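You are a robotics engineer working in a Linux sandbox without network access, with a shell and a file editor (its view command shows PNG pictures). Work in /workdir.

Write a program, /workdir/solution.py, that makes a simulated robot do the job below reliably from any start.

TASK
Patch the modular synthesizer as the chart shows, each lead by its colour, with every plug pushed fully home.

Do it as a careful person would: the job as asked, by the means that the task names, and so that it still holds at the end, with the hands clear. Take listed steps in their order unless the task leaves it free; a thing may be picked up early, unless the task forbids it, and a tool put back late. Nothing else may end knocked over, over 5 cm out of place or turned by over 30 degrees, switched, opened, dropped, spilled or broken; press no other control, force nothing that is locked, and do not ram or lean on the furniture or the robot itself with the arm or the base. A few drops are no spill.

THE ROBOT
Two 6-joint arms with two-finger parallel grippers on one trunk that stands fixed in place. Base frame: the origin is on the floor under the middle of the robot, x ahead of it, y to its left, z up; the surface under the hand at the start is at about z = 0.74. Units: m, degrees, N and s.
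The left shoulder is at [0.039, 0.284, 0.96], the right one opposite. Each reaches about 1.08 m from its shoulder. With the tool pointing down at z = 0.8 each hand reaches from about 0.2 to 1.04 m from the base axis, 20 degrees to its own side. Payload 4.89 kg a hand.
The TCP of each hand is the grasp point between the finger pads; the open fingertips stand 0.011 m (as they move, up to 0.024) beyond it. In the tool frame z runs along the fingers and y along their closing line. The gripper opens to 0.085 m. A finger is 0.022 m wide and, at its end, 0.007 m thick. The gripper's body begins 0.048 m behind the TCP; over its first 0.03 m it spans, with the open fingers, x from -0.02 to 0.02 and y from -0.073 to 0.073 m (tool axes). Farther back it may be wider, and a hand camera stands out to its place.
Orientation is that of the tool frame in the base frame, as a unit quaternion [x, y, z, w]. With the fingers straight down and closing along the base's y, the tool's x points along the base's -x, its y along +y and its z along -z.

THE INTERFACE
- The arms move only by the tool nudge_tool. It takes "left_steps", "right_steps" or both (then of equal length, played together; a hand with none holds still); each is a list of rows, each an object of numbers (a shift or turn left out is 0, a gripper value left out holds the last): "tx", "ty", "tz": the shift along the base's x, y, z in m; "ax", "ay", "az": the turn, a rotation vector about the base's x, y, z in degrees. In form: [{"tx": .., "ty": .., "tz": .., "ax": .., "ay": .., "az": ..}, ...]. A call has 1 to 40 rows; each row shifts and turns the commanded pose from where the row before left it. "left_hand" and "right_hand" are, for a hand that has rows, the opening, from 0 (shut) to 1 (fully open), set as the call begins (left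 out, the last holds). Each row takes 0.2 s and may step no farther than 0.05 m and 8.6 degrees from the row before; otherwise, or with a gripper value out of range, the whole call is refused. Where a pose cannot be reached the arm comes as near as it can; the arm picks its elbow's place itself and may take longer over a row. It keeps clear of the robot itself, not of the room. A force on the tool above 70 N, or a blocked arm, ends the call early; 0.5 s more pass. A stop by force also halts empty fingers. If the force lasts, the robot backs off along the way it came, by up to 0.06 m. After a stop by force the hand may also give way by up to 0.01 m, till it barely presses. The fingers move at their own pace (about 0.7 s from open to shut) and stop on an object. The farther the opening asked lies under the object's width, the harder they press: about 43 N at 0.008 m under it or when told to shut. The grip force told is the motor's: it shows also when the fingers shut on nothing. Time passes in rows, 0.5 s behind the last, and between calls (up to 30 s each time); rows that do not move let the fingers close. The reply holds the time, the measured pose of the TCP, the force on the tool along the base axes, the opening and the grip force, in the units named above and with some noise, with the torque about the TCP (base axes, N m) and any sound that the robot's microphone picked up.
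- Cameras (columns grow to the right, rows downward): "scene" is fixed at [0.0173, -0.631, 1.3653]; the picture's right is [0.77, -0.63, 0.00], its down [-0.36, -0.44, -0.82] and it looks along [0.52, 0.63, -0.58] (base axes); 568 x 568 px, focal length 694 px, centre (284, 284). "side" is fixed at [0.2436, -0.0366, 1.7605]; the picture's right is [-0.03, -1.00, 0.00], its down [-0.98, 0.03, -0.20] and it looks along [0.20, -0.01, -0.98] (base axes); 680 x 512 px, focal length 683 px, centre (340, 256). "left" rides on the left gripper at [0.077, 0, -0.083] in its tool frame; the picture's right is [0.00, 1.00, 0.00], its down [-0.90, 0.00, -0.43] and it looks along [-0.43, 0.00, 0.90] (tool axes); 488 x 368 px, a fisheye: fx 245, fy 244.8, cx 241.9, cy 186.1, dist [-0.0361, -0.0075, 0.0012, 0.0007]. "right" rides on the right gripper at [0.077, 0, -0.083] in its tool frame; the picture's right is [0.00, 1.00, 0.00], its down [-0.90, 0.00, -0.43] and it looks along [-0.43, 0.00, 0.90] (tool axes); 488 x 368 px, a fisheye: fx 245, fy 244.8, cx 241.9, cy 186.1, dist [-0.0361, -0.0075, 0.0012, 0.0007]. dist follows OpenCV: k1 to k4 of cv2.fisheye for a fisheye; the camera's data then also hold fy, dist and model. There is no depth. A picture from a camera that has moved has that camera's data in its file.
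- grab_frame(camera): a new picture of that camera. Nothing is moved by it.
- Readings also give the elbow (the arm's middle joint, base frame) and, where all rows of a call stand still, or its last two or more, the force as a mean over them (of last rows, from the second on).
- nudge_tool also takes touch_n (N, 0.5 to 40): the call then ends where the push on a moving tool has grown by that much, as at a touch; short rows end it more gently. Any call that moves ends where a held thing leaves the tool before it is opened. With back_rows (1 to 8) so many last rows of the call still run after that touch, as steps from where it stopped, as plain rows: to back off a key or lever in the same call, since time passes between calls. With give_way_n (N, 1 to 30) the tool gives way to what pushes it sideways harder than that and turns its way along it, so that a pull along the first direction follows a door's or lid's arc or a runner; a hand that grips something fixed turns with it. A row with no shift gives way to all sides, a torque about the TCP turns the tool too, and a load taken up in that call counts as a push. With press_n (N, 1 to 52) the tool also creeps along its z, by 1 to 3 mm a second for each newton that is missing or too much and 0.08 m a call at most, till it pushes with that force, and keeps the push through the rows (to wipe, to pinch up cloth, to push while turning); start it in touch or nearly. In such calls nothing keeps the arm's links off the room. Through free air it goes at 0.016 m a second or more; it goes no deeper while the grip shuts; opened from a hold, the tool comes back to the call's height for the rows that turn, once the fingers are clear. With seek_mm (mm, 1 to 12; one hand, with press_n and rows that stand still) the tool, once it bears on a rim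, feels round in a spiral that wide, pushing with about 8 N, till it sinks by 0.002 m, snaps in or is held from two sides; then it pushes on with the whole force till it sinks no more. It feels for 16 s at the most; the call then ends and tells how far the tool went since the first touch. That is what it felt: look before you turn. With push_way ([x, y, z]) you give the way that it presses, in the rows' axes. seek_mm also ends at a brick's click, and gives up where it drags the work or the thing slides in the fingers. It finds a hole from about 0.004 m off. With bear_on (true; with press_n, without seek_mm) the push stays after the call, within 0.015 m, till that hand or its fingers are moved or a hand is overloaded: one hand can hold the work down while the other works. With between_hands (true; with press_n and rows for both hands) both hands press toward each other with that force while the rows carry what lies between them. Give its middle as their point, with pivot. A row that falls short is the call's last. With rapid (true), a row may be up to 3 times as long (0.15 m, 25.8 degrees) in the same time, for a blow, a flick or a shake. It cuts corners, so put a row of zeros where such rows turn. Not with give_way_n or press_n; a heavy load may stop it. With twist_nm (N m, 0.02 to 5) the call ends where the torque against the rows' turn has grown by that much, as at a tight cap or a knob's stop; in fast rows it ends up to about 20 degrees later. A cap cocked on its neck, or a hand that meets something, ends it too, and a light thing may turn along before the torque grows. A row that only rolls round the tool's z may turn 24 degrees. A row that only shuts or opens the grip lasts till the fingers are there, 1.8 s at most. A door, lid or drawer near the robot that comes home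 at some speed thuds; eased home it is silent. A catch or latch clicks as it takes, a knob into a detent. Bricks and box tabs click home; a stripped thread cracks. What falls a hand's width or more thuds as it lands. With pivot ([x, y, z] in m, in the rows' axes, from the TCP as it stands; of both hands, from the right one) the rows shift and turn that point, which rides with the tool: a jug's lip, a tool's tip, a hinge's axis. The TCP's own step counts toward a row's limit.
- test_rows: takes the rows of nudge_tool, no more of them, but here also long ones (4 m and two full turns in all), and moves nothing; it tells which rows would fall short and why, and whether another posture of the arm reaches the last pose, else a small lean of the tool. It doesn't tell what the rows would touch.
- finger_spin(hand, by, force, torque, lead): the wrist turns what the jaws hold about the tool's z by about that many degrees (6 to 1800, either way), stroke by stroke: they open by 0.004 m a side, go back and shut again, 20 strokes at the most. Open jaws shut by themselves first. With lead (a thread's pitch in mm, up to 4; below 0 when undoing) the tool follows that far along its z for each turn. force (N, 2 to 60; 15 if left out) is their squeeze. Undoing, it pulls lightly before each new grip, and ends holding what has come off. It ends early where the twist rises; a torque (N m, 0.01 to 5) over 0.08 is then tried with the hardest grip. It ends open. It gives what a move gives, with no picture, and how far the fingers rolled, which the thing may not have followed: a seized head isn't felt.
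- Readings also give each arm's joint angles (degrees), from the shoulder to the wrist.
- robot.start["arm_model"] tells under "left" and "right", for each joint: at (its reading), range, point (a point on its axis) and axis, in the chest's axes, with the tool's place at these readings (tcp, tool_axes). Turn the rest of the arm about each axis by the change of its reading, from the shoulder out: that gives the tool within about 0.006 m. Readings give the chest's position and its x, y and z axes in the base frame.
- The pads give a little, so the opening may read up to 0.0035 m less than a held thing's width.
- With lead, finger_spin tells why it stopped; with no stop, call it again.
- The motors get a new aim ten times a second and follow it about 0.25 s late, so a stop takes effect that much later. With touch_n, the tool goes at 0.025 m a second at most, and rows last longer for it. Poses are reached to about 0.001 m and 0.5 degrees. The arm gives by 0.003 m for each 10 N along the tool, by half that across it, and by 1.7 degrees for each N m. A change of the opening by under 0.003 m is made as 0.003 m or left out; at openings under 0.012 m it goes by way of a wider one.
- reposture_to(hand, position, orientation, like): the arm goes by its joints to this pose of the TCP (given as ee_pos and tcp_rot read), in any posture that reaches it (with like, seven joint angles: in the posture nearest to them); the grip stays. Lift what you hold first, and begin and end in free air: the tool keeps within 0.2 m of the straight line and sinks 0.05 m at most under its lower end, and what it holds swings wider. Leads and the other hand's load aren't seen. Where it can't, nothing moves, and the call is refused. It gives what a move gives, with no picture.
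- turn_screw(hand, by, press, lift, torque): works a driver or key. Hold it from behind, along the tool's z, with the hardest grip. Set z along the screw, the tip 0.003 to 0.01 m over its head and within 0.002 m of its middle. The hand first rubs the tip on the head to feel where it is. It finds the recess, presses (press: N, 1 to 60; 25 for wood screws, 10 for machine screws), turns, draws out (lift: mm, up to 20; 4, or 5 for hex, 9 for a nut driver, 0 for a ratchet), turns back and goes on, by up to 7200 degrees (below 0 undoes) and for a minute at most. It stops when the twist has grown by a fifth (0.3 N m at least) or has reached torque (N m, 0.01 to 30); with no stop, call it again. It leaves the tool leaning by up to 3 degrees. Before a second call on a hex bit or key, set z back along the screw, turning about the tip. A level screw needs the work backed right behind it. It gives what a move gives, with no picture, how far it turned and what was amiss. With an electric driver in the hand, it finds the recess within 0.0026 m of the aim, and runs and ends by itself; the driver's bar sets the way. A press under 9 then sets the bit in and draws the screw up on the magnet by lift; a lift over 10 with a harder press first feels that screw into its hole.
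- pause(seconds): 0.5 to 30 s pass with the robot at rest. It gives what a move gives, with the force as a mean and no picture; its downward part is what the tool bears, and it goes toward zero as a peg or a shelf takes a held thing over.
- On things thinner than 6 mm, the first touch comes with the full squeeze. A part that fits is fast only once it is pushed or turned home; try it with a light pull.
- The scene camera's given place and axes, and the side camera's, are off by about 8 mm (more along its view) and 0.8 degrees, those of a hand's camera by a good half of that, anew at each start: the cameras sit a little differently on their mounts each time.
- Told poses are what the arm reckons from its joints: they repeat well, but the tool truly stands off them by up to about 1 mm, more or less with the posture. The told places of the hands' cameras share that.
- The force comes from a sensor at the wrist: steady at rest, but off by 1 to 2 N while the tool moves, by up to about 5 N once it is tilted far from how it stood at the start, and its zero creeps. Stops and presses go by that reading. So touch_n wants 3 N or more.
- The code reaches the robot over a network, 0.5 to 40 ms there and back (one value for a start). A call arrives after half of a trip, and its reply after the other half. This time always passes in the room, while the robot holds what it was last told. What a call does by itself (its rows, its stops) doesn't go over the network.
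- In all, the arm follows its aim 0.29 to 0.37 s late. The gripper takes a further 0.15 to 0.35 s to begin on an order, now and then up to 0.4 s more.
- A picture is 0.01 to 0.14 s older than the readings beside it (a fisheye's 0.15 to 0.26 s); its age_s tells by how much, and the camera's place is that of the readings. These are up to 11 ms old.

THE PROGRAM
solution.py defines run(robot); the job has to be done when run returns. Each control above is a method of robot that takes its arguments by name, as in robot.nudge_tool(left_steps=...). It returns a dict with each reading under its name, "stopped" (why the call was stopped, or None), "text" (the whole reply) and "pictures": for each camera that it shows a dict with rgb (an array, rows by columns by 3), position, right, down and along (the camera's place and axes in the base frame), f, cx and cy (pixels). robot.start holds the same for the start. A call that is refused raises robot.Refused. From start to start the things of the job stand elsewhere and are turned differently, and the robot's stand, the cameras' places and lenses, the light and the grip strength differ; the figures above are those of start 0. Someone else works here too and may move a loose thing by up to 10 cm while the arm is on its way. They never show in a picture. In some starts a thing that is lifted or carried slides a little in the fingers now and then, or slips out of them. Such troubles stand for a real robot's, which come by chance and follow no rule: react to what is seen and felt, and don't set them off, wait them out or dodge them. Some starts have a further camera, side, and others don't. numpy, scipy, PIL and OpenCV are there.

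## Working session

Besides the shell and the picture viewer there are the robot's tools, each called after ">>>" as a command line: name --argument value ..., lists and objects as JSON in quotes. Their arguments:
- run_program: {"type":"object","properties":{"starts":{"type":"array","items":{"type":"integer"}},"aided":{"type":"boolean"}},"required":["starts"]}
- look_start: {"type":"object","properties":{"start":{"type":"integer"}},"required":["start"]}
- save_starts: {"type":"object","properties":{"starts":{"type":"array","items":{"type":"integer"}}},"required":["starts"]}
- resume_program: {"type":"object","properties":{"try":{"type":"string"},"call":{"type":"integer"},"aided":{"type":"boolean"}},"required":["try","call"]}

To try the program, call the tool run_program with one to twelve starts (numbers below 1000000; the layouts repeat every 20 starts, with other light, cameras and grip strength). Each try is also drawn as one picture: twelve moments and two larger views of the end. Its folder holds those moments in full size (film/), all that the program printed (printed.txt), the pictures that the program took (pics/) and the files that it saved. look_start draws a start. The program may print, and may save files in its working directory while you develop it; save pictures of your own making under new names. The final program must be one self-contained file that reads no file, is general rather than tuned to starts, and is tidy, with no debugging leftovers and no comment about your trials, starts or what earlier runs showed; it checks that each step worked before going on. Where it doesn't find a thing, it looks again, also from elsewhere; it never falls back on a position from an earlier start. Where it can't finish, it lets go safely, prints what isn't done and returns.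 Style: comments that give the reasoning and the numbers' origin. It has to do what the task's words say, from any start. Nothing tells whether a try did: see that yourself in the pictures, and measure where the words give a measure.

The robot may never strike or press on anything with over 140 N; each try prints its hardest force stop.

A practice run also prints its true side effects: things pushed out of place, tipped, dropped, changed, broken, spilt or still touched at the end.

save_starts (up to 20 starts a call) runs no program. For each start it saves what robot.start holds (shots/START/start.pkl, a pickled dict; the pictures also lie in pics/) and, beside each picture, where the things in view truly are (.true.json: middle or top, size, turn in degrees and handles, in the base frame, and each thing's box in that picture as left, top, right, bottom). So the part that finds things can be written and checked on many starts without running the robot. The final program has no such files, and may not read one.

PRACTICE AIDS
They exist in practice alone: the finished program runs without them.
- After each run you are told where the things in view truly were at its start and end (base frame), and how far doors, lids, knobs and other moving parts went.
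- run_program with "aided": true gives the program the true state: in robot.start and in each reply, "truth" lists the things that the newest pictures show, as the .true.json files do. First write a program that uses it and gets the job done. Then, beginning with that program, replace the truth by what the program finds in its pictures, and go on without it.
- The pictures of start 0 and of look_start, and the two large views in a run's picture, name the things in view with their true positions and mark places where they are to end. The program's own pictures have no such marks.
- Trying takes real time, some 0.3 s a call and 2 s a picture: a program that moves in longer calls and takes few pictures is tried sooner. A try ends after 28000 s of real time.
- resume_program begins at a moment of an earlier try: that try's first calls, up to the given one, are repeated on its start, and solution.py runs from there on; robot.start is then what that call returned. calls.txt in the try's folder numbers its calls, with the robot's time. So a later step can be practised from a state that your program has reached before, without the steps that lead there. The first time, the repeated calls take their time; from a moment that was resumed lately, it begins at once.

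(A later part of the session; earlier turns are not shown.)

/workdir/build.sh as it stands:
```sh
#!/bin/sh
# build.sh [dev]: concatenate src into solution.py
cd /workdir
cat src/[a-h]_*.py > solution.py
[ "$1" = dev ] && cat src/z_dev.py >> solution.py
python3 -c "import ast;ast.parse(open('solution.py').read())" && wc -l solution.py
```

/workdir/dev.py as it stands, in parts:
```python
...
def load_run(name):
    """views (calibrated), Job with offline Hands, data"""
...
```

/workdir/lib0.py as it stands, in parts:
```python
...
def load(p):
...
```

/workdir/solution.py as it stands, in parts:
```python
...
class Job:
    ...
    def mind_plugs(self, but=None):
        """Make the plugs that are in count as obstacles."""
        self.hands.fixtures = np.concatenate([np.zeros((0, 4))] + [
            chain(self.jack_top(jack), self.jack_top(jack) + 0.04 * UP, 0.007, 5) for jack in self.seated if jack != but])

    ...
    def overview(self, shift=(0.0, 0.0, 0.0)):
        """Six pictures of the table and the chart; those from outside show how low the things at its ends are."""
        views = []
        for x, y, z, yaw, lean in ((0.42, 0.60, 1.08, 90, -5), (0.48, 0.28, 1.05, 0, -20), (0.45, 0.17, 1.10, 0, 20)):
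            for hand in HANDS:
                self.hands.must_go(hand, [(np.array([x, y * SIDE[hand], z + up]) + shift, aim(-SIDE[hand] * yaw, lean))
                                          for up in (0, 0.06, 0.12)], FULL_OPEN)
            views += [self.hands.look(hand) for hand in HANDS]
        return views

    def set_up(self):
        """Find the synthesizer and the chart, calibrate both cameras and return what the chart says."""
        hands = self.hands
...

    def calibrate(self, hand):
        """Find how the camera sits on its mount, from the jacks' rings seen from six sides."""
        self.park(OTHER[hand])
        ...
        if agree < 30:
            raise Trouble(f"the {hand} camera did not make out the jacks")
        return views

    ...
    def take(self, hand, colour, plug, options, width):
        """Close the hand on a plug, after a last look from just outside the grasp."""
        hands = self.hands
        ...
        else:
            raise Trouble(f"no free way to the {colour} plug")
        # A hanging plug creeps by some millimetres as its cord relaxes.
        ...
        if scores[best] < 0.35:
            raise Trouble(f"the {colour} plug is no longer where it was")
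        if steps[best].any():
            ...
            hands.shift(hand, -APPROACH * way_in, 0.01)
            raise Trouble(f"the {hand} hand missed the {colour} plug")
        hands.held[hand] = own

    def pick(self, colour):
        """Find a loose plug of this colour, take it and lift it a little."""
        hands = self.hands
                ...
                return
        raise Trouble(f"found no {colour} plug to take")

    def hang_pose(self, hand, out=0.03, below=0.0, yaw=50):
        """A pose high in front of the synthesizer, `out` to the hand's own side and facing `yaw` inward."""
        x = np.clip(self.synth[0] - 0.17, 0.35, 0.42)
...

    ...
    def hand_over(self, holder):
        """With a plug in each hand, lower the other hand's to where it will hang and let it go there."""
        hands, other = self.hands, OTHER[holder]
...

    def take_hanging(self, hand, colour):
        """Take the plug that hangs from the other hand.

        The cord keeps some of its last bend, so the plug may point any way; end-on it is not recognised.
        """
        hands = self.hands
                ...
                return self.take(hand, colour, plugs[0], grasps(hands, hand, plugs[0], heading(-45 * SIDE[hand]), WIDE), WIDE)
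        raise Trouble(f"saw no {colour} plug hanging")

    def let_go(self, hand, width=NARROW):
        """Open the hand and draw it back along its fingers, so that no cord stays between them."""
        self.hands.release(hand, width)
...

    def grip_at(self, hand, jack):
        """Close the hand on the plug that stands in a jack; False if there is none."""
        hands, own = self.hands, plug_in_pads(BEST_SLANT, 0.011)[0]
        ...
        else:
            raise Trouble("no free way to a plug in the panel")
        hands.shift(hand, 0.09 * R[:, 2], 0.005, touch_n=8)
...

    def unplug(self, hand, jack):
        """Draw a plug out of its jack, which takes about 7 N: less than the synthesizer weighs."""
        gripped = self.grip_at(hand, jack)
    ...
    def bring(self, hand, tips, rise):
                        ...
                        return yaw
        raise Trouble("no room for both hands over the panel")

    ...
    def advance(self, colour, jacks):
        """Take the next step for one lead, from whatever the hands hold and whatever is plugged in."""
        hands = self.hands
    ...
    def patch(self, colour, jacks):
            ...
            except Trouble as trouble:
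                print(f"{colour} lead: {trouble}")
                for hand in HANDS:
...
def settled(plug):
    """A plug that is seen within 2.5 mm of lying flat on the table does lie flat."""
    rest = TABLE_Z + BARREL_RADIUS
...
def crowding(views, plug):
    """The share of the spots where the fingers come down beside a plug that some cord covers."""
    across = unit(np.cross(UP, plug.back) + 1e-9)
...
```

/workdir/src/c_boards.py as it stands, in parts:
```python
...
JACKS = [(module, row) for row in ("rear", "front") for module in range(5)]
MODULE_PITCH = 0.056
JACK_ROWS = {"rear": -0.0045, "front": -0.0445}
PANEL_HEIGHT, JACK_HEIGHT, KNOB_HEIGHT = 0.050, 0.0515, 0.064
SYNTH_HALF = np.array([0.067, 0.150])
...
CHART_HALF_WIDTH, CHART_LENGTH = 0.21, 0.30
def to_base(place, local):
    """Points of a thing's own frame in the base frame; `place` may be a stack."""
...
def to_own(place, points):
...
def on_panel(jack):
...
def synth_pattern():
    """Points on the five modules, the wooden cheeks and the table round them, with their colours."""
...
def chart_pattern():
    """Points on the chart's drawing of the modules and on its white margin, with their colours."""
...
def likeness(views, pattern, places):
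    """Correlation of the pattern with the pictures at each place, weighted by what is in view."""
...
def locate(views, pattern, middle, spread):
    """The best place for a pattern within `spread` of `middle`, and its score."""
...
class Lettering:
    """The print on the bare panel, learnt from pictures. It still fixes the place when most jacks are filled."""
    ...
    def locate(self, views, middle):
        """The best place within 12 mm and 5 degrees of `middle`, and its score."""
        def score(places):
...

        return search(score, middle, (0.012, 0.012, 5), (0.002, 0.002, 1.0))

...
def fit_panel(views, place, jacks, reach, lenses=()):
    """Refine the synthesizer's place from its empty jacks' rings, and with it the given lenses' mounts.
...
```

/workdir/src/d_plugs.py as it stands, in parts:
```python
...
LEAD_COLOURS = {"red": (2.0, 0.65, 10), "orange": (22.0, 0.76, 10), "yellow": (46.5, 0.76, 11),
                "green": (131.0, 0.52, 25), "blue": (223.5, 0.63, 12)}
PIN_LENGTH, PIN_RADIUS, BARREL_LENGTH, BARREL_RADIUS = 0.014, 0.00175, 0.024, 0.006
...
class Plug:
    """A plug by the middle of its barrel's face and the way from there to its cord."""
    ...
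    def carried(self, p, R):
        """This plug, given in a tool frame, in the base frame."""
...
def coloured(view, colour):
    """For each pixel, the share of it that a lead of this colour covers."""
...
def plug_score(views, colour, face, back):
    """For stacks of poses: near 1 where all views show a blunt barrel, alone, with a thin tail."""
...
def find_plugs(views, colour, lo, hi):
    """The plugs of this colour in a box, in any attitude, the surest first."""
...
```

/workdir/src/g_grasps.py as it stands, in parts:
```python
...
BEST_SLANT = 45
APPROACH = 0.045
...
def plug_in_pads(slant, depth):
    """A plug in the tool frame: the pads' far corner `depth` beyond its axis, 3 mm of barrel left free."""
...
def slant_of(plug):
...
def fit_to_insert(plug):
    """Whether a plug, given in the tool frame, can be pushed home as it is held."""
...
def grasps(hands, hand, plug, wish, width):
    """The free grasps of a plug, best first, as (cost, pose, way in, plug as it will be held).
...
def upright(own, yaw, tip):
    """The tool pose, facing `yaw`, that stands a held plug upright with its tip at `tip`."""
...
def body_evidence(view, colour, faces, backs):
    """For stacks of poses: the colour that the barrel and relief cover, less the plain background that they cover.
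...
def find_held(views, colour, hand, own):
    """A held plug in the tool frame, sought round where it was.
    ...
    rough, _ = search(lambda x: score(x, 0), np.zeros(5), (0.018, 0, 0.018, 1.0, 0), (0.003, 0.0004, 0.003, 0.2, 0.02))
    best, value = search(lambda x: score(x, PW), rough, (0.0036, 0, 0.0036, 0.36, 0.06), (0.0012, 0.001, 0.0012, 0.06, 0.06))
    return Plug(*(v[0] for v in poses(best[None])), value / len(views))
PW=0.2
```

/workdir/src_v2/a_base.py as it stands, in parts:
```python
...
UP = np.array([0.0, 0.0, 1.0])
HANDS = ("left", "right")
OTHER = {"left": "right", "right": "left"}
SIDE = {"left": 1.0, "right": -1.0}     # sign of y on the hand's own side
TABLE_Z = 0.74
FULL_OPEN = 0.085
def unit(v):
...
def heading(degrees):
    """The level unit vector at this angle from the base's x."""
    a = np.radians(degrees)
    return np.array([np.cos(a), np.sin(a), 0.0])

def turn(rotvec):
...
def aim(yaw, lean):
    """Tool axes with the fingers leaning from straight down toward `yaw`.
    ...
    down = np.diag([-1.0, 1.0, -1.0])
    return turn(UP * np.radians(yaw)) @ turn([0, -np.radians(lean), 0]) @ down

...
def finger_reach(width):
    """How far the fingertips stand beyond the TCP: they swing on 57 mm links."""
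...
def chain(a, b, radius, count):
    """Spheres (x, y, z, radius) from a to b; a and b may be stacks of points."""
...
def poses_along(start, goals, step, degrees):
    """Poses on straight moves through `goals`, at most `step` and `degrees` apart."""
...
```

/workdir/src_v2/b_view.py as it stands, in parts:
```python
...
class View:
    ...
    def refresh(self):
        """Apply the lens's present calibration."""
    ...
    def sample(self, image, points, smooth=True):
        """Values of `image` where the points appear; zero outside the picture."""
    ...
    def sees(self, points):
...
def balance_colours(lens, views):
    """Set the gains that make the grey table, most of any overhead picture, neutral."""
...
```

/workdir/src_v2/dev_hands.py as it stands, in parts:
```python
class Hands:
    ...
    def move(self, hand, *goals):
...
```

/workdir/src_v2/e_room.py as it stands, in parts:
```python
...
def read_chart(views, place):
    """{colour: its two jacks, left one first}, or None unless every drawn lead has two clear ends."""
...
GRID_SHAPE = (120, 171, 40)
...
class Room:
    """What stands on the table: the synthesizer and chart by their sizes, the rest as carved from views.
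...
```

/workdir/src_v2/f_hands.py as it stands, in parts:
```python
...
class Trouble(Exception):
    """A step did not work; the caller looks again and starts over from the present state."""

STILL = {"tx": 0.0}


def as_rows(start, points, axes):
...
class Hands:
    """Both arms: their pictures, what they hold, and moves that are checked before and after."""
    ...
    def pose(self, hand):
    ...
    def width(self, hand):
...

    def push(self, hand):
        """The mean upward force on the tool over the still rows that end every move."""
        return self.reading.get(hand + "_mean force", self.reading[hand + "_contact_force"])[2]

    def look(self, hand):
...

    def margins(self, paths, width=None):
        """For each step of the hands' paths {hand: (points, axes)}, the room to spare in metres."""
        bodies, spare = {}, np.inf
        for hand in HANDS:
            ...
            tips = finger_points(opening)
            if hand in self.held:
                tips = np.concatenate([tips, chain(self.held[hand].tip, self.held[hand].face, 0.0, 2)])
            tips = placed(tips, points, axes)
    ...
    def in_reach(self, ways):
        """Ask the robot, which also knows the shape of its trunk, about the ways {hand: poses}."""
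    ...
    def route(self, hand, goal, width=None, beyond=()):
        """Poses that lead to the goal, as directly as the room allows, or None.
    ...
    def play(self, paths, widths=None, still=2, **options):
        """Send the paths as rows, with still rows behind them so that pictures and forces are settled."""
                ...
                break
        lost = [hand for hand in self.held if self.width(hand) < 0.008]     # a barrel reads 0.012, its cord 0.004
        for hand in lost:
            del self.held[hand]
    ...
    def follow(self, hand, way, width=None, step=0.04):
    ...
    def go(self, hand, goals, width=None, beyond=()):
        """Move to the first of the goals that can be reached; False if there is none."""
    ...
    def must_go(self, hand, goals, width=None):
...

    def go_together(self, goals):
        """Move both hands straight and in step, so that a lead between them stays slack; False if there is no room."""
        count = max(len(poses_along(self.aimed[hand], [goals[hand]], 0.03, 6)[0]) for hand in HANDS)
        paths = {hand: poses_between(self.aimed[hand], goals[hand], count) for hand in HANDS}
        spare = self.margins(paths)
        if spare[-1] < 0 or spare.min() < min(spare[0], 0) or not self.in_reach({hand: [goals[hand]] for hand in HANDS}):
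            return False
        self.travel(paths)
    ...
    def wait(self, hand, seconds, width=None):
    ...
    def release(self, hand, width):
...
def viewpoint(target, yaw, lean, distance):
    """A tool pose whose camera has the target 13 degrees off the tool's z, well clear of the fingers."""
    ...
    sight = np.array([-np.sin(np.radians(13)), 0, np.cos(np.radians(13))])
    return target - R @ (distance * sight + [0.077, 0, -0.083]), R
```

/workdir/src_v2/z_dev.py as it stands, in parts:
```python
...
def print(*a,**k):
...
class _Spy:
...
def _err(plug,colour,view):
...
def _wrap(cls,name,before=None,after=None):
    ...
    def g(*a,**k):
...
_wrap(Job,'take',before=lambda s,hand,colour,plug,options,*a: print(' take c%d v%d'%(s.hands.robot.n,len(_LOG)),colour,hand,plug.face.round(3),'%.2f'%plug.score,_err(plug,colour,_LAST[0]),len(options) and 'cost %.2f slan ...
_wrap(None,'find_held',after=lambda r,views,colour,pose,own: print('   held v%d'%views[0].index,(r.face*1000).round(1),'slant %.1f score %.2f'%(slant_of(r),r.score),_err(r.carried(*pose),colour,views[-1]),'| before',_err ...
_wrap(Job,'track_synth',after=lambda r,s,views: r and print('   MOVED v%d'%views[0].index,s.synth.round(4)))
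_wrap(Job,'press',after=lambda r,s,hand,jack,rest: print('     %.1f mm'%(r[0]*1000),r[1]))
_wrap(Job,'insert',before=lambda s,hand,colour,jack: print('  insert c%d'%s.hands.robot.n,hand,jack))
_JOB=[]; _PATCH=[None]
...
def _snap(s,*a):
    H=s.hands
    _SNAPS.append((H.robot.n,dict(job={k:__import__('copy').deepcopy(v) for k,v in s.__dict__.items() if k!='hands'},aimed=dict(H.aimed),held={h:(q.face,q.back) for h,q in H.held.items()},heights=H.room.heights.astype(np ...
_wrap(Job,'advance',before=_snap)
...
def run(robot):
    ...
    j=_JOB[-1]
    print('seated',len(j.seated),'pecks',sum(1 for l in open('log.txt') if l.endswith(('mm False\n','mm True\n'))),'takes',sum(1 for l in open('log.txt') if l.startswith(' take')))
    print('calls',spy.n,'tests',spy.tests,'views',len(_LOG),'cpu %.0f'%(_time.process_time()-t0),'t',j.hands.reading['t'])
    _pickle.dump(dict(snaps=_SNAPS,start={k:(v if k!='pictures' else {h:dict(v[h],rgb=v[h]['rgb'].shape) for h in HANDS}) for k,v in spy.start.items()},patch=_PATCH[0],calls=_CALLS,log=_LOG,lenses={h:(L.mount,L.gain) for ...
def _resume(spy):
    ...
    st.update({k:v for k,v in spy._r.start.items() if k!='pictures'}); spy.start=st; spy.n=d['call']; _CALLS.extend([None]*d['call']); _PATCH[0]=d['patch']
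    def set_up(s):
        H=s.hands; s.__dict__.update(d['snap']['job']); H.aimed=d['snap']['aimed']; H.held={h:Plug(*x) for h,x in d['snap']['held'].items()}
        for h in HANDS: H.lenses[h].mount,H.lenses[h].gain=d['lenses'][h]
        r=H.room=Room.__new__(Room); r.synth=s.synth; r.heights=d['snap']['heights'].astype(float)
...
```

```bash
cd /workdir; sed -i 's/^PANEL_HEIGHT, JACK_HEIGHT, KNOB_HEIGHT = .*/PANEL_HEIGHT, KNOB_HEIGHT = 0.0515, 0.064/; s/JACK_HEIGHT/PANEL_HEIGHT/g' src/[a-h]_*.py
sed -i 's/within 12 mm and 5 degrees/within 2 cm and 4 degrees/; s/(0.012, 0.012, 5), (0.002, 0.002, 1.0)/(0.02, 0.01, 4), (0.002, 0.002, 1.0)/' src/c_boards.py
python3 - <<'EOF'
def sub(f,a,b):
    s=open(f).read(); assert s.count(a)==1,(f,a,s.count(a)); open(f,'w').write(s.replace(a,b))
sub('src/g_grasps.py',"score(x, PW)","score(x, 0.2)")
sub('src/g_grasps.py',"PW=0.2\n","")
F='src/f_hands.py'
sub(F,'''    def margins(self, paths, width=None):
        """For each step of the hands' paths {hand: (points, axes)}, the room to spare in metres."""
''','''    def margins(self, paths, width=None, pins=True):
        """For each step of the hands' paths {hand: (points, axes)}, the room to spare in metres."""
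''')
sub(F,"            if hand in self.held:\n","            if pins and hand in self.held:\n")
sub(F,'''        lost = [hand for hand in self.held if self.width(hand) < 0.008]     # a barrel reads 0.012, its cord 0.004
''','''        if "left the tool" in (self.reading["stopped"] or ""):     # give the fingers time to show which hand it was
            self.reading = self.robot.pause(seconds=1.0)
        lost = [hand for hand in self.held if self.width(hand) < 0.008]     # a barrel reads 0.012, its cord 0.004
''')
sub(F,'''    def push(self, hand):
        """The mean upward force on the tool over the still rows that end every move."""
        return self.reading.get(hand + "_mean force", self.reading[hand + "_contact_force"])[2]
''','''    def force(self, hand):
        """The mean force on the tool over the still rows that end every move."""
        return np.array(self.reading.get(hand + "_mean force", self.reading[hand + "_contact_force"]))
''')
sub(F,'''    return target - R @ (distance * sight + [0.077, 0, -0.083]), R
''','''    return target - R @ (distance * sight + CAMERA), R
''')
sub(F,'''STILL = {"tx": 0.0}
''','''STILL = {"tx": 0.0}
CAMERA, CAMERA_AXIS = np.array([0.077, 0, -0.083]), np.array([-0.43, 0, 0.90])      # in the tool frame
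''')
sub('src/a_base.py','''    a = np.radians(degrees)
    return np.array([np.cos(a), np.sin(a), 0.0])''','''    a = np.radians(degrees)
    return np.stack([np.cos(a), np.sin(a), 0.0 * a], -1)''')
sub('src/a_base.py','''    return turn(UP * np.radians(yaw)) @ turn(''','''    return turn(np.multiply.outer(np.radians(yaw), UP)) @ turn(''')
EOF
cat > src/h_job.py <<'EOF'


# ------------------------------------------------------------------------ job

NARROW = 0.030      # opening that passes between two plugs 40 mm apart
WIDE = 0.045        # opening for a plug that sways in the air
HANG_Z = 1.22       # a lead held this high clears the bottles with its lower plug
HOVER = 0.11        # a pin this far over its jack has the jack and the other hand's plug in view
HOME_FORCE = 22.0   # a plug snaps in at about 14 N
ARM_STIFFNESS = 2600.0      # N/m, pushing down with the fingers at 45 degrees
# Yaws of a hand over the panel, inward from its fore-and-aft line. The outer ones serve for
# jacks so near the shoulder that the elbow would fold to its stop.
YAWS = np.array([20, 35, 5, 50, -10, 65, -25, 80, -40, 95, 110])
# A jack draws a pin in from about 1.5 mm off. Every try starts from fresh pictures, so the
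# second aims straight again; the others cover an error that the pictures share.
AIMS = [np.zeros(3)] * 2 + list(0.002 * heading(np.arange(0, 360, 60))) + list(0.004 * heading(np.arange(0, 360, 45)))


class Job:
    def __init__(self, robot):
        self.hands = Hands(robot)
        self.synth = self.chart = self.lettering = None
        self.seated = {}        # jack: colour
        self.misses = {}        # jack: failed tries to enter it

    def jack_top(self, jack):
        return to_base(self.synth, on_panel(jack))

    def yaws(self, hand):
        return self.synth[2] - SIDE[hand] * YAWS

    def mind_plugs(self, but=None):
        """Make the plugs that are in count as obstacles."""
        self.hands.fixtures = np.concatenate([np.zeros((0, 4))] + [
            chain(self.jack_top(jack), self.jack_top(jack) + 0.04 * UP, 0.007, 5) for jack in self.seated if jack != but])

    def park(self, hand):
        self.hands.must_go(hand, [(np.array([x, 0.42 * SIDE[hand], 1.10]), aim(0, 0)) for x in (0.40, 0.32)])

    # ---- looking round

    def overview(self, attempt=0):
        """Six pictures of the table and the chart; those from outside show how low the things at its ends are.

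        Each further attempt looks from somewhere else.
        """
        views, shift = [], ((0, 0, 0), (0.05, 0.04, 0.05), (-0.05, -0.04, 0.03))[attempt % 3]
        for x, y, z, yaw, lean in ((0.42, 0.60, 1.08, 90, -5), (0.48, 0.28, 1.05, 0, -20), (0.45, 0.17, 1.10, 0, 20)):
            for hand in HANDS:
                self.hands.must_go(hand, [(np.array([x, y * SIDE[hand], z + up]) + shift, aim(-SIDE[hand] * yaw, lean))
                                          for up in (0, 0.06, 0.12)], FULL_OPEN)
            views += [self.hands.look(hand) for hand in HANDS]
        return views

    def set_up(self, attempt):
        """Find the synthesizer and the chart, calibrate both cameras and return what the chart says."""
        hands = self.hands
        views = self.overview(attempt)
        for hand in HANDS:
            balance_colours(hands.lenses[hand], [view for view in views if view.hand == hand])
        for view in views:
            view.refresh()
        self.synth, synth_score = locate(views[2:], synth_pattern(), (0.55, 0, 0), (0.25, 0.36, 48))
        self.chart, chart_score = locate(views[2:], chart_pattern(), (0.7, 0, 0), (0.2, 0.36, 40))
        if min(synth_score, chart_score) < 0.5:     # in plain view both score about 0.8
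            raise Trouble("did not find the synthesizer and the chart")
        hands.room = Room(views, self.synth, self.chart)
        for hand in HANDS:
            views += self.calibrate(hand)
        for view in views:
            view.refresh()
        self.chart, _ = locate(views[2:6], chart_pattern(), self.chart, (0.015, 0.015, 8))
        patch = read_chart(views, self.chart)
        if not patch:
            raise Trouble("could not read the chart")
        return patch

    def calibrate(self, hand):
        """Find how the camera sits on its mount, from the jacks' rings seen from six sides."""
        self.park(OTHER[hand])
        middle, views = to_base(self.synth, [-0.025, 0, PANEL_HEIGHT]), []
        for yaw, lean in ((0, -25), (60, -10), (0, 15), (-35, 40), (-85, 25), (-85, -15)):
            if self.hands.go(hand, [viewpoint(middle, self.synth[2] + SIDE[hand] * yaw, lean + more, distance)
                                    for more in (0, 15) for distance in (0.23, 0.28)]):
                views.append(self.hands.look(hand))
        if len(views) < 4:
            raise Trouble(f"no room for the {hand} hand to look at the panel")
        self.synth, _ = locate(views, synth_pattern(), self.synth, (0.12, 0.12, 24))
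        for reach in (0.022, 0.006, 0.004):
            self.synth, agree = fit_panel(views, self.synth, JACKS, reach, [self.hands.lenses[hand]])
            for view in views:
                view.refresh()
        if agree < 0.75 * len(JACKS) * len(views):
            raise Trouble(f"the {hand} camera did not make out the jacks")
        self.hands.room.synth, self.lettering = self.synth, Lettering(views, self.synth)
        return views

    def track_synth(self, views):
        """Find the synthesizer again, in case it was moved, and refine its place on the empty jacks."""
        rough, _ = locate(views, synth_pattern(), self.synth, (0.12, 0.12, 24))
        place, score = max((self.lettering.locate(views, middle) for middle in (self.synth, rough)), key=lambda found: found[1])
        if score > 0.27:        # the right place scores about 0.5, the best wrong one 0.2
            empty = [jack for jack in JACKS if jack not in self.seated]
            self.synth = self.hands.room.synth = fit_panel(views, place, empty, 0.003)[0]
            self.mind_plugs()

    def survey(self, attempt):
        """Look at the whole table afresh, since anything loose may have been moved."""
        views = self.overview(attempt)
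        self.track_synth(views[2:])
        place, score = locate(views[2:], chart_pattern(), self.chart, (0.12, 0.12, 16))
        if score > likeness(views[2:], chart_pattern(), self.chart[None])[0] + 0.15:
            self.chart = place
        self.hands.room = Room(views, self.synth, self.chart)
        return views

    # ---- taking a lead

    def take(self, hand, colour, plug, options, width):
        """Close the hand on a plug, after a last look from just outside the grasp."""
        hands = self.hands
        for _, (p, R), way_in, own in options[:12]:
            if hands.go(hand, [(p - APPROACH * way_in, R)], width, beyond=[(p, R)]):
                break
        else:
            raise Trouble(f"no free way to the {colour} plug")
        # A hanging plug creeps by some millimetres as its cord relaxes.
        steps = np.stack(np.meshgrid(np.arange(-8, 9), np.arange(-8, 9)), -1).reshape(-1, 2)
        drifts = 0.001 * steps @ np.linalg.svd(way_in[None])[2][1:]
        scores = plug_score([hands.look(hand)], colour, plug.face + drifts, np.tile(plug.back, (len(drifts), 1)))
        best = (scores - 0.04 * np.linalg.norm(steps, axis=1)).argmax()
        if scores[best] < 0.35:
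            raise Trouble(f"the {colour} plug is no longer where it was")
        if steps[best].any():
            hands.shift(hand, drifts[best], 0.01)
        hands.shift(hand, APPROACH * way_in, 0.005, touch_n=8)
        hands.wait(hand, 1.0, 0.0)
        if not 0.010 < hands.width(hand) < 0.014:
            hands.release(hand, width)
            hands.shift(hand, -APPROACH * way_in, 0.01)
            raise Trouble(f"the {hand} hand missed the {colour} plug")
        hands.held[hand] = own

    def pick(self, colour, attempt):
        """Find a loose plug of this colour, take it and lift it a little."""
        hands = self.hands
        views = self.survey(attempt)
        # A lead that slipped may lie on the panel, on a block or in the other leads' loops.
        rough = [plug for plug in find_plugs(views, colour, (0.1, -0.7, TABLE_Z + 0.002), (0.9, 0.7, TABLE_Z + (0.17 if attempt else 0.07)))
                 if to_own(self.chart, plug.middle)[0] < 0 or abs(to_own(self.chart, plug.middle)[1]) > CHART_HALF_WIDTH]
        for guess in rough[:3]:
            near = "left" if guess.middle[1] > 0 else "right"
            self.park(OTHER[near])
            close = []
            for yaw, lean in ((-70, 5), (70, 5), (0, -35)):
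                if hands.go(near, [viewpoint(guess.middle, yaw + 20 * (attempt % 3), lean, d) for d in (0.2, 0.24, 0.28, 0.33)], NARROW):
                    close.append(hands.look(near))
            plugs = [settled(plug) for plug in find_plugs(close, colour, guess.middle - [0.12, 0.12, 0.02], guess.middle + [0.12, 0.12, 0.03])
                     if plug.score > 0.55]
            hands.room = Room(views + close, self.synth, self.chart)
            for hand in (near, OTHER[near]):
                self.park(OTHER[hand])
                choices = [(options[0][0] + 5 * crowding(close, plug) - plug.score, plug, options)
                           for plug in plugs for options in [grasps(hands, hand, plug, -UP, NARROW)] if options]
                if choices:
                    # After a failure the other plug gets its turn.
                    _, plug, options = sorted(choices, key=lambda choice: choice[0])[attempt % len(choices)]
                    self.take(hand, colour, plug, options, NARROW)
                    return hands.shift(hand, 0.03 * UP, 0.015)
        raise Trouble(f"found no {colour} plug to take")

    def draw_up(self, hand, limit):
        """Raise a held plug till its lead hangs free; False if the cord holds it back with `limit` newtons."""
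        hands = self.hands
        for _ in range(3):
            (p, R), rest = hands.aimed[hand], hands.force(hand)
            goals = [(np.append(p[:2], z), axes) for z in (HANG_Z - 0.06, HANG_Z - 0.1) for axes in (R, aim(0, 0))]
            way = next(filter(None, (hands.route(hand, goal) for goal in goals)), None)
            if not way:
                raise Trouble(f"no free way up for the {hand} hand")
            hands.play({hand: poses_along((p, R), way, 0.02, 8)}, touch_n=limit)
            if not hands.reading["stopped"]:
                return True
            hands.wait(hand, 0.4)
            if np.linalg.norm(hands.force(hand) - rest) > limit / 2:     # else it was the sensor's error in motion
                break
        return False

    def hold_down(self, hand):
        """Set the shut fingers on the panel's front edge, between two modules, and bear on it with 25 N."""
        hands = self.hands
        hands.wait(hand, 1.0, 0.0)
        corner = np.array([0.011, 0, finger_reach(0.0)])
        spots = [to_base(self.synth, [-0.058, SIDE[hand] * k * MODULE_PITCH, PANEL_HEIGHT + 0.012]) for k in (0.5, -0.5, 1.5)]
        hands.must_go(hand, [(spot - R @ corner, R) for spot in spots for R in aim(self.yaws(hand)[:7], BEST_SLANT)])
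        hands.shift(hand, -0.016 * UP, 0.002, touch_n=8)
        hands.shift(hand, -17 / ARM_STIFFNESS * UP, 0.002)

    def lift(self, hand):
        """Raise a lead off the table. A cord that is caught under the case would drag it along from about 4 N on."""
        if self.draw_up(hand, 3):
            return
        self.hold_down(OTHER[hand])
        try:
            free = self.draw_up(hand, 12)
        finally:
            self.hands.shift(OTHER[hand], 0.04 * UP, 0.004)
        if not free:
            self.put_down()
            raise Trouble("the cord is caught")
        self.park(OTHER[hand])

    def hang_pose(self, hand, out=0.03, below=0.0, yaw=50):
        """A pose high in front of the synthesizer, `out` to the hand's own side and facing `yaw` inward."""
        x = np.clip(self.synth[0] - 0.17, 0.35, 0.42)
        return np.array([x, out * SIDE[hand], HANG_Z - below]), aim(-yaw * SIDE[hand], BEST_SLANT)

    def hang(self, hand):
        """Hold a lead up by one plug, in front of the synthesizer."""
        self.park(OTHER[hand])
        if self.hands.aimed[hand][0][2] < HANG_Z - 0.11:
            self.lift(hand)
        self.hands.must_go(hand, [self.hang_pose(hand)])

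    def hand_over(self, holder):
        """With a plug in each hand, lower the other hand's to where it will hang and let it go there."""
        hands, other = self.hands, OTHER[holder]
        hands.go_together({hand: self.hang_pose(hand, 0.09, 0.12, 35) for hand in HANDS})
        hands.go_together({holder: self.hang_pose(holder), other: self.hang_pose(other, 0.08, 0.16, 35)})
        self.let_go(other, WIDE)

    def take_hanging(self, hand, colour):
        """Take the plug that hangs from the other hand.

        The cord keeps some of its last bend, so the plug may point any way; end-on it is not recognised.
        """
        hands = self.hands
        top = hands.pose(OTHER[hand])[0]
        guess, views = top + 0.05 * heading(50 * SIDE[hand]) - 0.25 * UP, []
        for yaw, leans in ((90, (38, 48)), (10, (38, 48)), (50, (75, 60)), (110, (75, 60)), (-10, (75, 60))):
            if not hands.go(hand, [viewpoint(guess, -SIDE[hand] * yaw, lean, d) for lean in leans for d in (0.23, 0.28, 0.2)], WIDE):
                continue
            hands.wait(hand, 2.0)
            views.append(hands.look(hand))
            plugs = find_plugs(views, colour, guess - 0.1, guess + 0.1)
            if plugs and plugs[0].score > (0.8 if len(views) < 4 else 0.55):
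                return self.take(hand, colour, plugs[0], grasps(hands, hand, plugs[0], heading(-45 * SIDE[hand]), WIDE), WIDE)
        raise Trouble(f"saw no {colour} plug hanging")

    def let_go(self, hand, width=NARROW):
        """Open the hand and draw it back along its fingers, so that no cord stays between them."""
        self.hands.release(hand, width)
        self.hands.shift(hand, -0.07 * self.hands.aimed[hand][1][:, 2], 0.015)

    def put_down(self):
        """Lower whatever plug is held to the table and let it go there."""
        hands = self.hands
        if len(hands.held) == 2:
            self.hand_over("left")
        for hand in list(hands.held):
            self.park(OTHER[hand])
            p, R = hands.aimed[hand]
            front = to_base(self.synth, [-0.13, np.clip(to_own(self.synth, p)[1], -0.1, 0.1), 0])
            hands.go(hand, [(np.append(spot[:2], TABLE_Z + z), axes) for z in (0.05, 0.09) for spot in (p, front) for axes in (R, aim(0, 0))])
            self.let_go(hand, WIDE)

    def grip_at(self, hand, jack):
        """Close the hand on the plug that stands in a jack; False if there is none."""
        hands, own = self.hands, plug_in_pads(BEST_SLANT, 0.011)[0]
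        self.mind_plugs(but=jack)
        for yaw in self.yaws(hand):
            p, R = upright(own, yaw, self.jack_top(jack) + (0.002 - PIN_LENGTH) * UP)
            if hands.margins({hand: (p[None], R[None])}, NARROW)[0] > 0 and hands.go(hand, [(p - 0.09 * R[:, 2], R)], NARROW, [(p, R)]):
                break
        else:
            raise Trouble("no free way to a plug in the panel")
        hands.shift(hand, 0.09 * R[:, 2], 0.005, touch_n=8)
        hands.wait(hand, 1.0, 0.0)
        if hands.width(hand) < 0.010:
            self.let_go(hand)
            return False
        hands.held[hand] = own
        return True

    def unplug(self, hand, jack):
        """Draw a plug out of its jack, which takes about 7 N: less than the synthesizer weighs."""
        gripped = self.grip_at(hand, jack)
        del self.seated[jack]
        if gripped:
            self.hands.shift(hand, 0.03 * UP, 0.002)

    # ---- plugging in

    def stances(self, hand, jack):
        """Poses for both hands, best first, with this hand's pin over a jack and room to push it home.

        The other hand stands near enough to keep a lead between them slack, and its camera
        sees the pin from the side, clear of its own fingers.
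        """
        hands, other, own = self.hands, OTHER[hand], self.hands.held[hand]
        k, j, bearing, apart = (g.ravel() for g in np.meshgrid(*[np.arange(len(YAWS))] * 2, (90, 70, 110, 50), (0.15, 0.18)))
        tip = self.jack_top(jack) + HOVER * UP
        p, R = upright(own, self.yaws(hand)[k], tip)
        q, Q = p + apart[:, None] * heading(self.synth[2] + SIDE[other] * bearing), aim(self.yaws(other)[j], BEST_SLANT)
        sight = unit(tip - q - Q @ CAMERA)
        in_tool, sideways = np.einsum("ni,nij->nj", sight, Q), np.abs((sight * R[:, :, 1]).sum(1))
        use = np.flatnonzero((in_tool @ CAMERA_AXIS > 0.62) & (np.abs(in_tool[:, 1]) > 0.25) & (sideways > 0.55))
        p, R, q, Q = p[use], R[use], q[use], Q[use]
        spare = np.minimum(*(hands.margins({hand: (p - down * UP, R), other: (q, Q)}, pins=not down) for down in (0, HOVER + PIN_LENGTH)))
        cost = (0.1 * k + 0.04 * j + 10 * apart + 0.01 * np.abs(bearing - 90) - sideways)[use] - 30 * np.minimum(spare, 0.01)
        return [{hand: (p[n], R[n]), other: (q[n], Q[n])} for n in np.argsort(cost) if spare[n] > 0]

    def hover(self, hand, jack):
        hands, other, stances = self.hands, OTHER[hand], self.stances(hand, jack)
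        for stance in stances[:6] + stances[6:60:4]:
            if hands.go_together(stance, {hand: stance[hand][0] - (HOVER + PIN_LENGTH) * UP, other: stance[other][0]}):
                return
        # An empty hand need not keep in step, and can go round.
        if stances and other not in hands.held:
            self.park(other)
            if hands.go(hand, [stances[0][hand]]) and hands.go(other, [stances[0][other]]):
                return
        raise Trouble("no room for both hands over the panel")

    def check_grips(self, colour):
        """Look with both cameras at the panel, and at how each plug that both can see sits in its hand."""
        hands = self.hands
        views = [hands.look(hand) for hand in HANDS]
        self.track_synth(views)
        for hand, own in list(hands.held.items()):
            if all(view.sees(own.carried(*hands.pose(hand)).tip[None])[0] for view in views if view.hand != hand):
                hands.held[hand] = find_held(views, colour, hand, own)

    def press(self, hand, jack, rest):
        """Push down in 2 mm steps till the plug is home or its pin bears on the panel; True if it snapped in."""
        hands, snapped = self.hands, False
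        while True:
            force = (hands.force(hand) - rest)[2]
            depth = self.jack_top(jack)[2] - hands.held[hand].carried(*hands.pose(hand)).tip[2]
            snapped |= "snap" in hands.reading["text"]
            if force > (HOME_FORCE if depth > 0.0025 else 9) or depth > PIN_LENGTH + 0.008:
                hands.shift(hand, max(force, 0) / ARM_STIFFNESS * UP, 0.002)
                return snapped
            hands.shift(hand, -0.002 * UP, 0.001)

    def insert(self, hand, colour, jack):
        """One try to push a plug into its jack. A miss shifts it in the fingers, so the next try looks again."""
        hands, misses = self.hands, self.misses.get(jack, 0)
        own, (_, R) = hands.held[hand], hands.aimed[hand]
        yaw = np.degrees(np.arctan2(-R[0, 1], R[1, 1]))
        p, R = upright(own, yaw, self.jack_top(jack) + AIMS[misses % len(AIMS)] + 0.004 * UP)
        hands.follow(hand, [(p + 0.08 * UP, R), (p + 0.012 * UP, R)], step=0.02)
        hands.follow(hand, [(p, R)], step=0.005)
        rest = hands.force(hand)
        hands.shift(hand, -0.007 * UP, 0.002)
        if self.press(hand, jack, rest):
            self.seated[jack] = colour
            self.let_go(hand)
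            self.mind_plugs()
        else:
            self.misses[jack] = misses + 1
            hands.follow(hand, [(p + 0.01 * UP, R)], step=0.004)

    # ---- the whole patch

    def advance(self, colour, jacks, attempt):
        """Take the next step for one lead, from whatever the hands hold and whatever is plugged in."""
        hands = self.hands
        jack_of = dict(zip(HANDS, jacks))
        waiting = [hand for hand in HANDS if jack_of[hand] not in self.seated]

        def ready():
            return [hand for hand in hands.held if fit_to_insert(hands.held[hand])]

        if set(waiting) <= set(ready()):
            hand, place = waiting[0], self.synth
            self.hover(hand, jack_of[hand])
            self.check_grips(colour)
            # If the synthesizer was moved, the stance has to be chosen anew.
            if set(waiting) <= set(ready()) and np.abs(self.synth - place)[:2].max() < 0.01:
                self.insert(hand, colour, jack_of[hand])
        elif len(waiting) == 1:
            # The cord is too short to regrip one end while the other is in.
            hand = OTHER[waiting[0]]
            if waiting[0] not in hands.held:
                self.park(waiting[0])
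            self.unplug(hand, jack_of[hand])
        elif not hands.held:
            self.pick(colour, attempt)
        else:
            holder = (ready() or list(hands.held))[0]
            if OTHER[holder] in hands.held:
                self.hand_over(holder)
            self.hang(holder)
            self.take_hanging(OTHER[holder], colour)

    def patch(self, colour, jacks):
        """Plug in one lead, which takes four steps if nothing goes wrong."""
        troubles = 0
        for _ in range(40):
            if all(jack in self.seated for jack in jacks) or troubles == 8:
                break
            try:
                self.advance(colour, jacks, troubles)
            except Trouble as trouble:
                print(f"{colour} lead: {trouble}")
                troubles += 1
                for hand in HANDS:      # shut fingers without a plug may have its cord
                    if hand not in self.hands.held and self.hands.width(hand) < 0.02:
                        self.let_go(hand, WIDE)
        self.put_down()

    def inspect(self):
        """Look at every plug that should be in: push home those that stand proud, and forget those that are gone.

        Returns whether all were found home.
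        """
        hands, views = self.hands, []
        self.survey(0)
        for hand in HANDS:
            self.park(OTHER[hand])
            for side, yaw in ((0.06, -35), (0.03, 15)):
                target = to_base(self.synth, [-0.025, SIDE[hand] * side, PANEL_HEIGHT])
                if hands.go(hand, [viewpoint(target, self.synth[2] + SIDE[hand] * (yaw + more), lean, distance)
                                   for distance in (0.26, 0.3) for lean in (35, 20) for more in (0, 15, -15)]):
                    views.append(hands.look(hand))
        if len(views) < 2:
            raise Trouble("no room to look at the plugs")
        self.track_synth(views)
        lifts = {jack: standing_proud(views, colour, self.jack_top(jack)) for jack, colour in self.seated.items()}
        for jack, lift in lifts.items():
            hand = "left" if jack[0] < 3 else "right"
            if lift is None:
                del self.seated[jack]
            elif lift > 0.0025:     # a plug that has not snapped in stands 4 mm higher
                self.park(OTHER[hand])
                if self.grip_at(hand, jack):
                    self.press(hand, jack, hands.force(hand))
                    self.let_go(hand)
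            self.mind_plugs()
        return all(lift is not None and lift <= 0.0025 for lift in lifts.values())


def settled(plug):
    """A plug that is seen within 2.5 mm of lying flat on the table does lie flat."""
    rest = TABLE_Z + BARREL_RADIUS
    if plug.middle[2] > rest + 0.0025 or abs(plug.back[2]) > 0.2:
        return plug
    return Plug(np.append(plug.face[:2], rest), unit(plug.back * [1, 1, 0]), plug.score)


def crowding(views, plug):
    """The share of the spots where the fingers come down beside a plug that some cord covers."""
    across = unit(np.cross(UP, plug.back) + 1e-9)
    spots = np.array([plug.face + s * plug.back + a * side * across - 0.003 * UP
                      for s in np.arange(0.010, 0.03, 0.003) for a in np.arange(0.011, 0.03, 0.002) for side in (-1, 1)])
    covered = [np.max([view.sample(coloured(view, colour), spots) for colour in LEAD_COLOURS], axis=0) for view in views]
    return float((np.median(covered, axis=0) > 0.3).mean())


def standing_proud(views, colour, jack_top):
    """How far the plug in a jack stands over the panel, or None if there is none of this colour."""
    lifts = np.arange(-0.003, PIN_LENGTH, 0.0005)
    faces, backs = jack_top + lifts[:, None] * UP, np.tile(UP, (len(lifts), 1))
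    scores = np.mean([body_evidence(view, colour, faces, backs) for view in views], axis=0)
    return lifts[scores.argmax()] if scores.max() > 0.2 else None


def run(robot):
    job, patch, checked = Job(robot), None, False
    try:
        for attempt in range(6):
            try:
                patch = patch or job.set_up(attempt)
                # The rear row comes first, while no plug stands in front of it.
                for colour, jacks in sorted(patch.items(), key=lambda item: [row for _, row in item[1]].count("front")):
                    job.patch(colour, jacks)
                checked = job.inspect() and len(job.seated) == 2 * len(patch)
                if checked:
                    break
            except Trouble as trouble:
                print(trouble)
        job.put_down()
        for hand in HANDS:
            job.park(hand)
    except (Trouble, robot.Refused) as trouble:
        print(f"stopped: {trouble}")
        for hand in list(job.hands.held):
            job.hands.release(hand, WIDE)
    if checked:
        print("Done: every lead is patched as the chart shows and was seen to be home.")
    elif patch:
        left = [colour for colour, jacks in patch.items() if any(jack not in job.seated for jack in jacks)]
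        print("Not done: " + (f"these leads are not in: {', '.join(left)}." if left else "not every plug was seen to be home."))
    else:
        print("Not done: no lead is patched, since the synthesizer or the chart could not be made out.")
EOF
python3 - <<'EOF'
def sub(f,a,b):
    s=open(f).read(); assert s.count(a)==1,(f,a,s.count(a)); open(f,'w').write(s.replace(a,b))
F='src/f_hands.py'
sub(F,'''    def go_together(self, goals):
        """Move both hands straight and in step, so that a lead between them stays slack; False if there is no room."""
''','''    def go_together(self, goals, beyond=None):
        """Move both hands straight and in step, so that a lead between them stays slack; False if there is no room.

        The points `beyond` the goals must be in reach from there as well.
        """
''')
sub(F,'''        if spare[-1] < 0 or spare.min() < min(spare[0], 0) or not self.in_reach({hand: [goals[hand]] for hand in HANDS}):
''','''        ways = {hand: [goals[hand]] + ([(beyond[hand], goals[hand][1])] if beyond else []) for hand in HANDS}
        if spare[-1] < 0 or spare.min() < min(spare[0], 0) or not self.in_reach(ways):
''')
Z='src/z_dev.py'
sub(Z,'''_wrap(None,'find_held',after=lambda r,views,colour,pose,own: print('   held v%d'%views[0].index,(r.face*1000).round(1),'slant %.1f score %.2f'%(slant_of(r),r.score),_err(r.carried(*pose),colour,views[-1]),'| before',_err(own.carried(*pose),colour,views[-1])))
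_wrap(Job,'track_synth',after=lambda r,s,views: r and print('   MOVED v%d'%views[0].index,s.synth.round(4)))
_wrap(Job,'press',after=lambda r,s,hand,jack,rest: print('     %.1f mm'%(r[0]*1000),r[1]))
''','''_wrap(None,'find_held',after=lambda r,views,colour,hand,own: print('   held v%d'%views[0].index,hand[0],(r.face*1000).round(1),'slant %.0f lat %.0f s %.2f'%(slant_of(r),np.degrees(r.back[1]),r.score),_err(r.carried(*views[0].grippers[hand][:2]),colour,views[-1])))
_OLD=[None]
_wrap(Job,'track_synth',before=lambda s,views:_OLD.__setitem__(0,s.synth),after=lambda r,s,views: (s.synth is _OLD[0] or (abs(s.synth-_OLD[0])>[.002,.002,1]).any()) and print('   MOVED' if s.synth is not _OLD[0] else '   LOST','v%d'%views[0].index,((s.synth-_OLD[0])*[1000,1000,1]).round(1)))
_wrap(Job,'press',after=lambda r,s,hand,jack,rest: print('     %.1f mm'%(1000*(s.jack_top(jack)[2]-s.hands.held[hand].carried(*s.hands.pose(hand)).tip[2])),r))
_wrap(Job,'hold_down',after=lambda r,s,hand: print('   HOLD c%d'%s.hands.robot.n,s.hands.force(hand)))
_wrap(None,'standing_proud',after=lambda r,views,colour,top: (print('     proud',colour,r),(r is None or r>0.0025) and print('   PROUD',colour,r,'v%d'%views[0].index)))
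''')
sub(Z,"print('  insert c%d'%s.hands.robot.n,hand,jack))","print('  insert c%d'%s.hands.robot.n,hand,jack,'yaw %.0f'%np.degrees(np.arctan2(-s.hands.aimed[hand][1][0,1],s.hands.aimed[hand][1][1,1]))))")
sub(Z,"    def set_up(s):","    def set_up(s,attempt):")
sub(Z,"    print('seated',","    _T=[(t['centre'][0],t['centre'][1],t['yaw']) for e in _LOG for t in e['truth'] or [] if 'synth' in t['name']]\n    if _T and _T[0]!=_T[-1]: print('synth moved',(np.subtract(_T[-1],_T[0])*[1000,1000,1]).round())\n    print('seated',")
sub(Z,"    print('calls',spy.n,'tests',spy.tests,'views',len(_LOG),'cpu %.0f'%(_time.process_time()-t0),'t',j.hands.reading['t'])","    print('calls',spy.n,'cpu %.0f'%(_time.process_time()-t0))")
sub(Z,"{k:__import__('copy').deepcopy(v) for k,v in s.__dict__.items() if k!='hands'}","{k:__import__('copy').deepcopy(v.__dict__ if k=='lettering' else v) for k,v in s.__dict__.items() if k!='hands'}")
sub(Z,"        for h in HANDS: H.lenses[h].mount","        L=Lettering.__new__(Lettering); L.__dict__.update(s.lettering); s.lettering=L\n        for h in HANDS: H.lenses[h].mount")
EOF
cat > t8.py <<'EOF'
exec(open('dev.py').read())
d=pickle.load(open('runs/022_start1/views.pkl','rb'))
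vs,job=load_run('022_start1'); n,s=d['snaps'][-1]
H=job.hands
r=H.room=Room.__new__(Room); r.distance=np.full(GRID_SHAPE,1.0)
H.reading['left_width']=0.012; H.reading['right_width']=0.012
order=[(1,'rear'),(3,'rear'),(2,'rear'),(4,'rear'),(0,'rear'),(2,'front'),(3,'front'),(4,'front'),(0,'front'),(1,'front')]
for place in ([.44,.025,-1],[.447,.07,-9],[.42,.036,-11],[.45,.13,10],[.45,-.12,-10],[.645,.13,-1],[.54,-.09,21],[.39,.05,5],[.7,-.2,20]):
    job.synth=r.synth=np.array(place); job.seated={}; out=[]; t0=time.time()
    for n,j in enumerate(order):
        hand=HANDS[n%2]; job.mind_plugs(); H.held={h:plug_in_pads(45,0.005)[0] for h in (HANDS if hand=='left' else [hand])}
        S=job.stances(hand,j); job.seated[j]='x'
        y=lambda R:np.degrees(np.arctan2(-R[0,1],R[1,1]))-place[2]
        out.append('%d:%.0f/%.0f'%(len(S),-SIDE[hand]*y(S[0][hand][1]),SIDE[hand]*y(S[0][OTHER[hand]][1])) if S else 'NONE')
    print(place,*out,'%.1f'%(time.time()-t0))
EOF
python3 t8.py
```

```text
[0.44, 0.025, -1] 283:20/20 282:20/20 135:20/20 265:20/20 265:20/20 202:20/20 120:20/20 265:20/20 188:20/20 97:20/20 3.7
[0.447, 0.07, -9] 283:20/20 273:20/20 137:20/20 265:20/20 265:20/20 191:20/50 144:20/20 253:20/20 134:-10/35 105:20/35 3.2
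[0.42, 0.036, -11] 283:20/20 274:20/20 136:20/20 265:20/20 265:20/20 182:20/50 113:20/20 259:20/20 171:5/35 106:20/50 3.3
[0.45, 0.13, 10] 188:20/20 233:20/20 137:20/20 261:20/20 130:5/35 131:20/-10 155:20/20 245:20/20 96:-10/35 58:20/50 3.3
[0.45, -0.12, -10] 243:20/20 251:20/20 94:20/5 130:5/35 263:20/20 250:20/20 58:20/50 78:-10/35 269:20/20 137:20/20 3.0
[0.645, 0.13, -1] 283:20/20 283:20/20 137:20/20 265:20/20 265:20/20 249:20/20 155:20/20 265:20/20 283:20/20 137:20/20 3.6
[0.54, -0.09, 21] 280:20/20 283:20/20 136:20/20 265:20/20 265:20/20 250:20/20 144:20/20 263:20/20 282:20/20 137:20/20 3.9
[0.39, 0.05, 5] 228:20/20 252:20/20 134:20/20 265:20/20 115:5/35 138:20/5 115:20/5 261:20/20 133:5/35 58:20/50 4.0
[0.7, -0.2, 20] 261:20/20 282:20/20 109:20/20 262:20/20 263:20/20 250:20/20 76:20/20 262:20/20 276:20/20 137:20/20 3.0
```

```bash
cd /workdir; python3 - <<'EOF'
def sub(f,a,b):
    s=open(f).read(); assert s.count(a)==1,(f,a,s.count(a)); open(f,'w').write(s.replace(a,b))
sub('src/h_job.py','''        while True:
            force = (hands''','''        for _ in range(20):
            force = (hands''')
sub('src/h_job.py','''                hands.shift(hand, max(force, 0) / ARM_STIFFNESS * UP, 0.002)
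                return snapped
            hands.shift(hand, -0.002 * UP, 0.001)
''','''                break
            hands.shift(hand, -0.002 * UP, 0.001)
        hands.shift(hand, max(force, 0) / ARM_STIFFNESS * UP, 0.002)
        return snapped
''')
EOF
./build.sh dev; python3 -m pyflakes solution.py 2>&1 | head
```

```text
1691 solution.py
python3.13: No module named pyflakes
```

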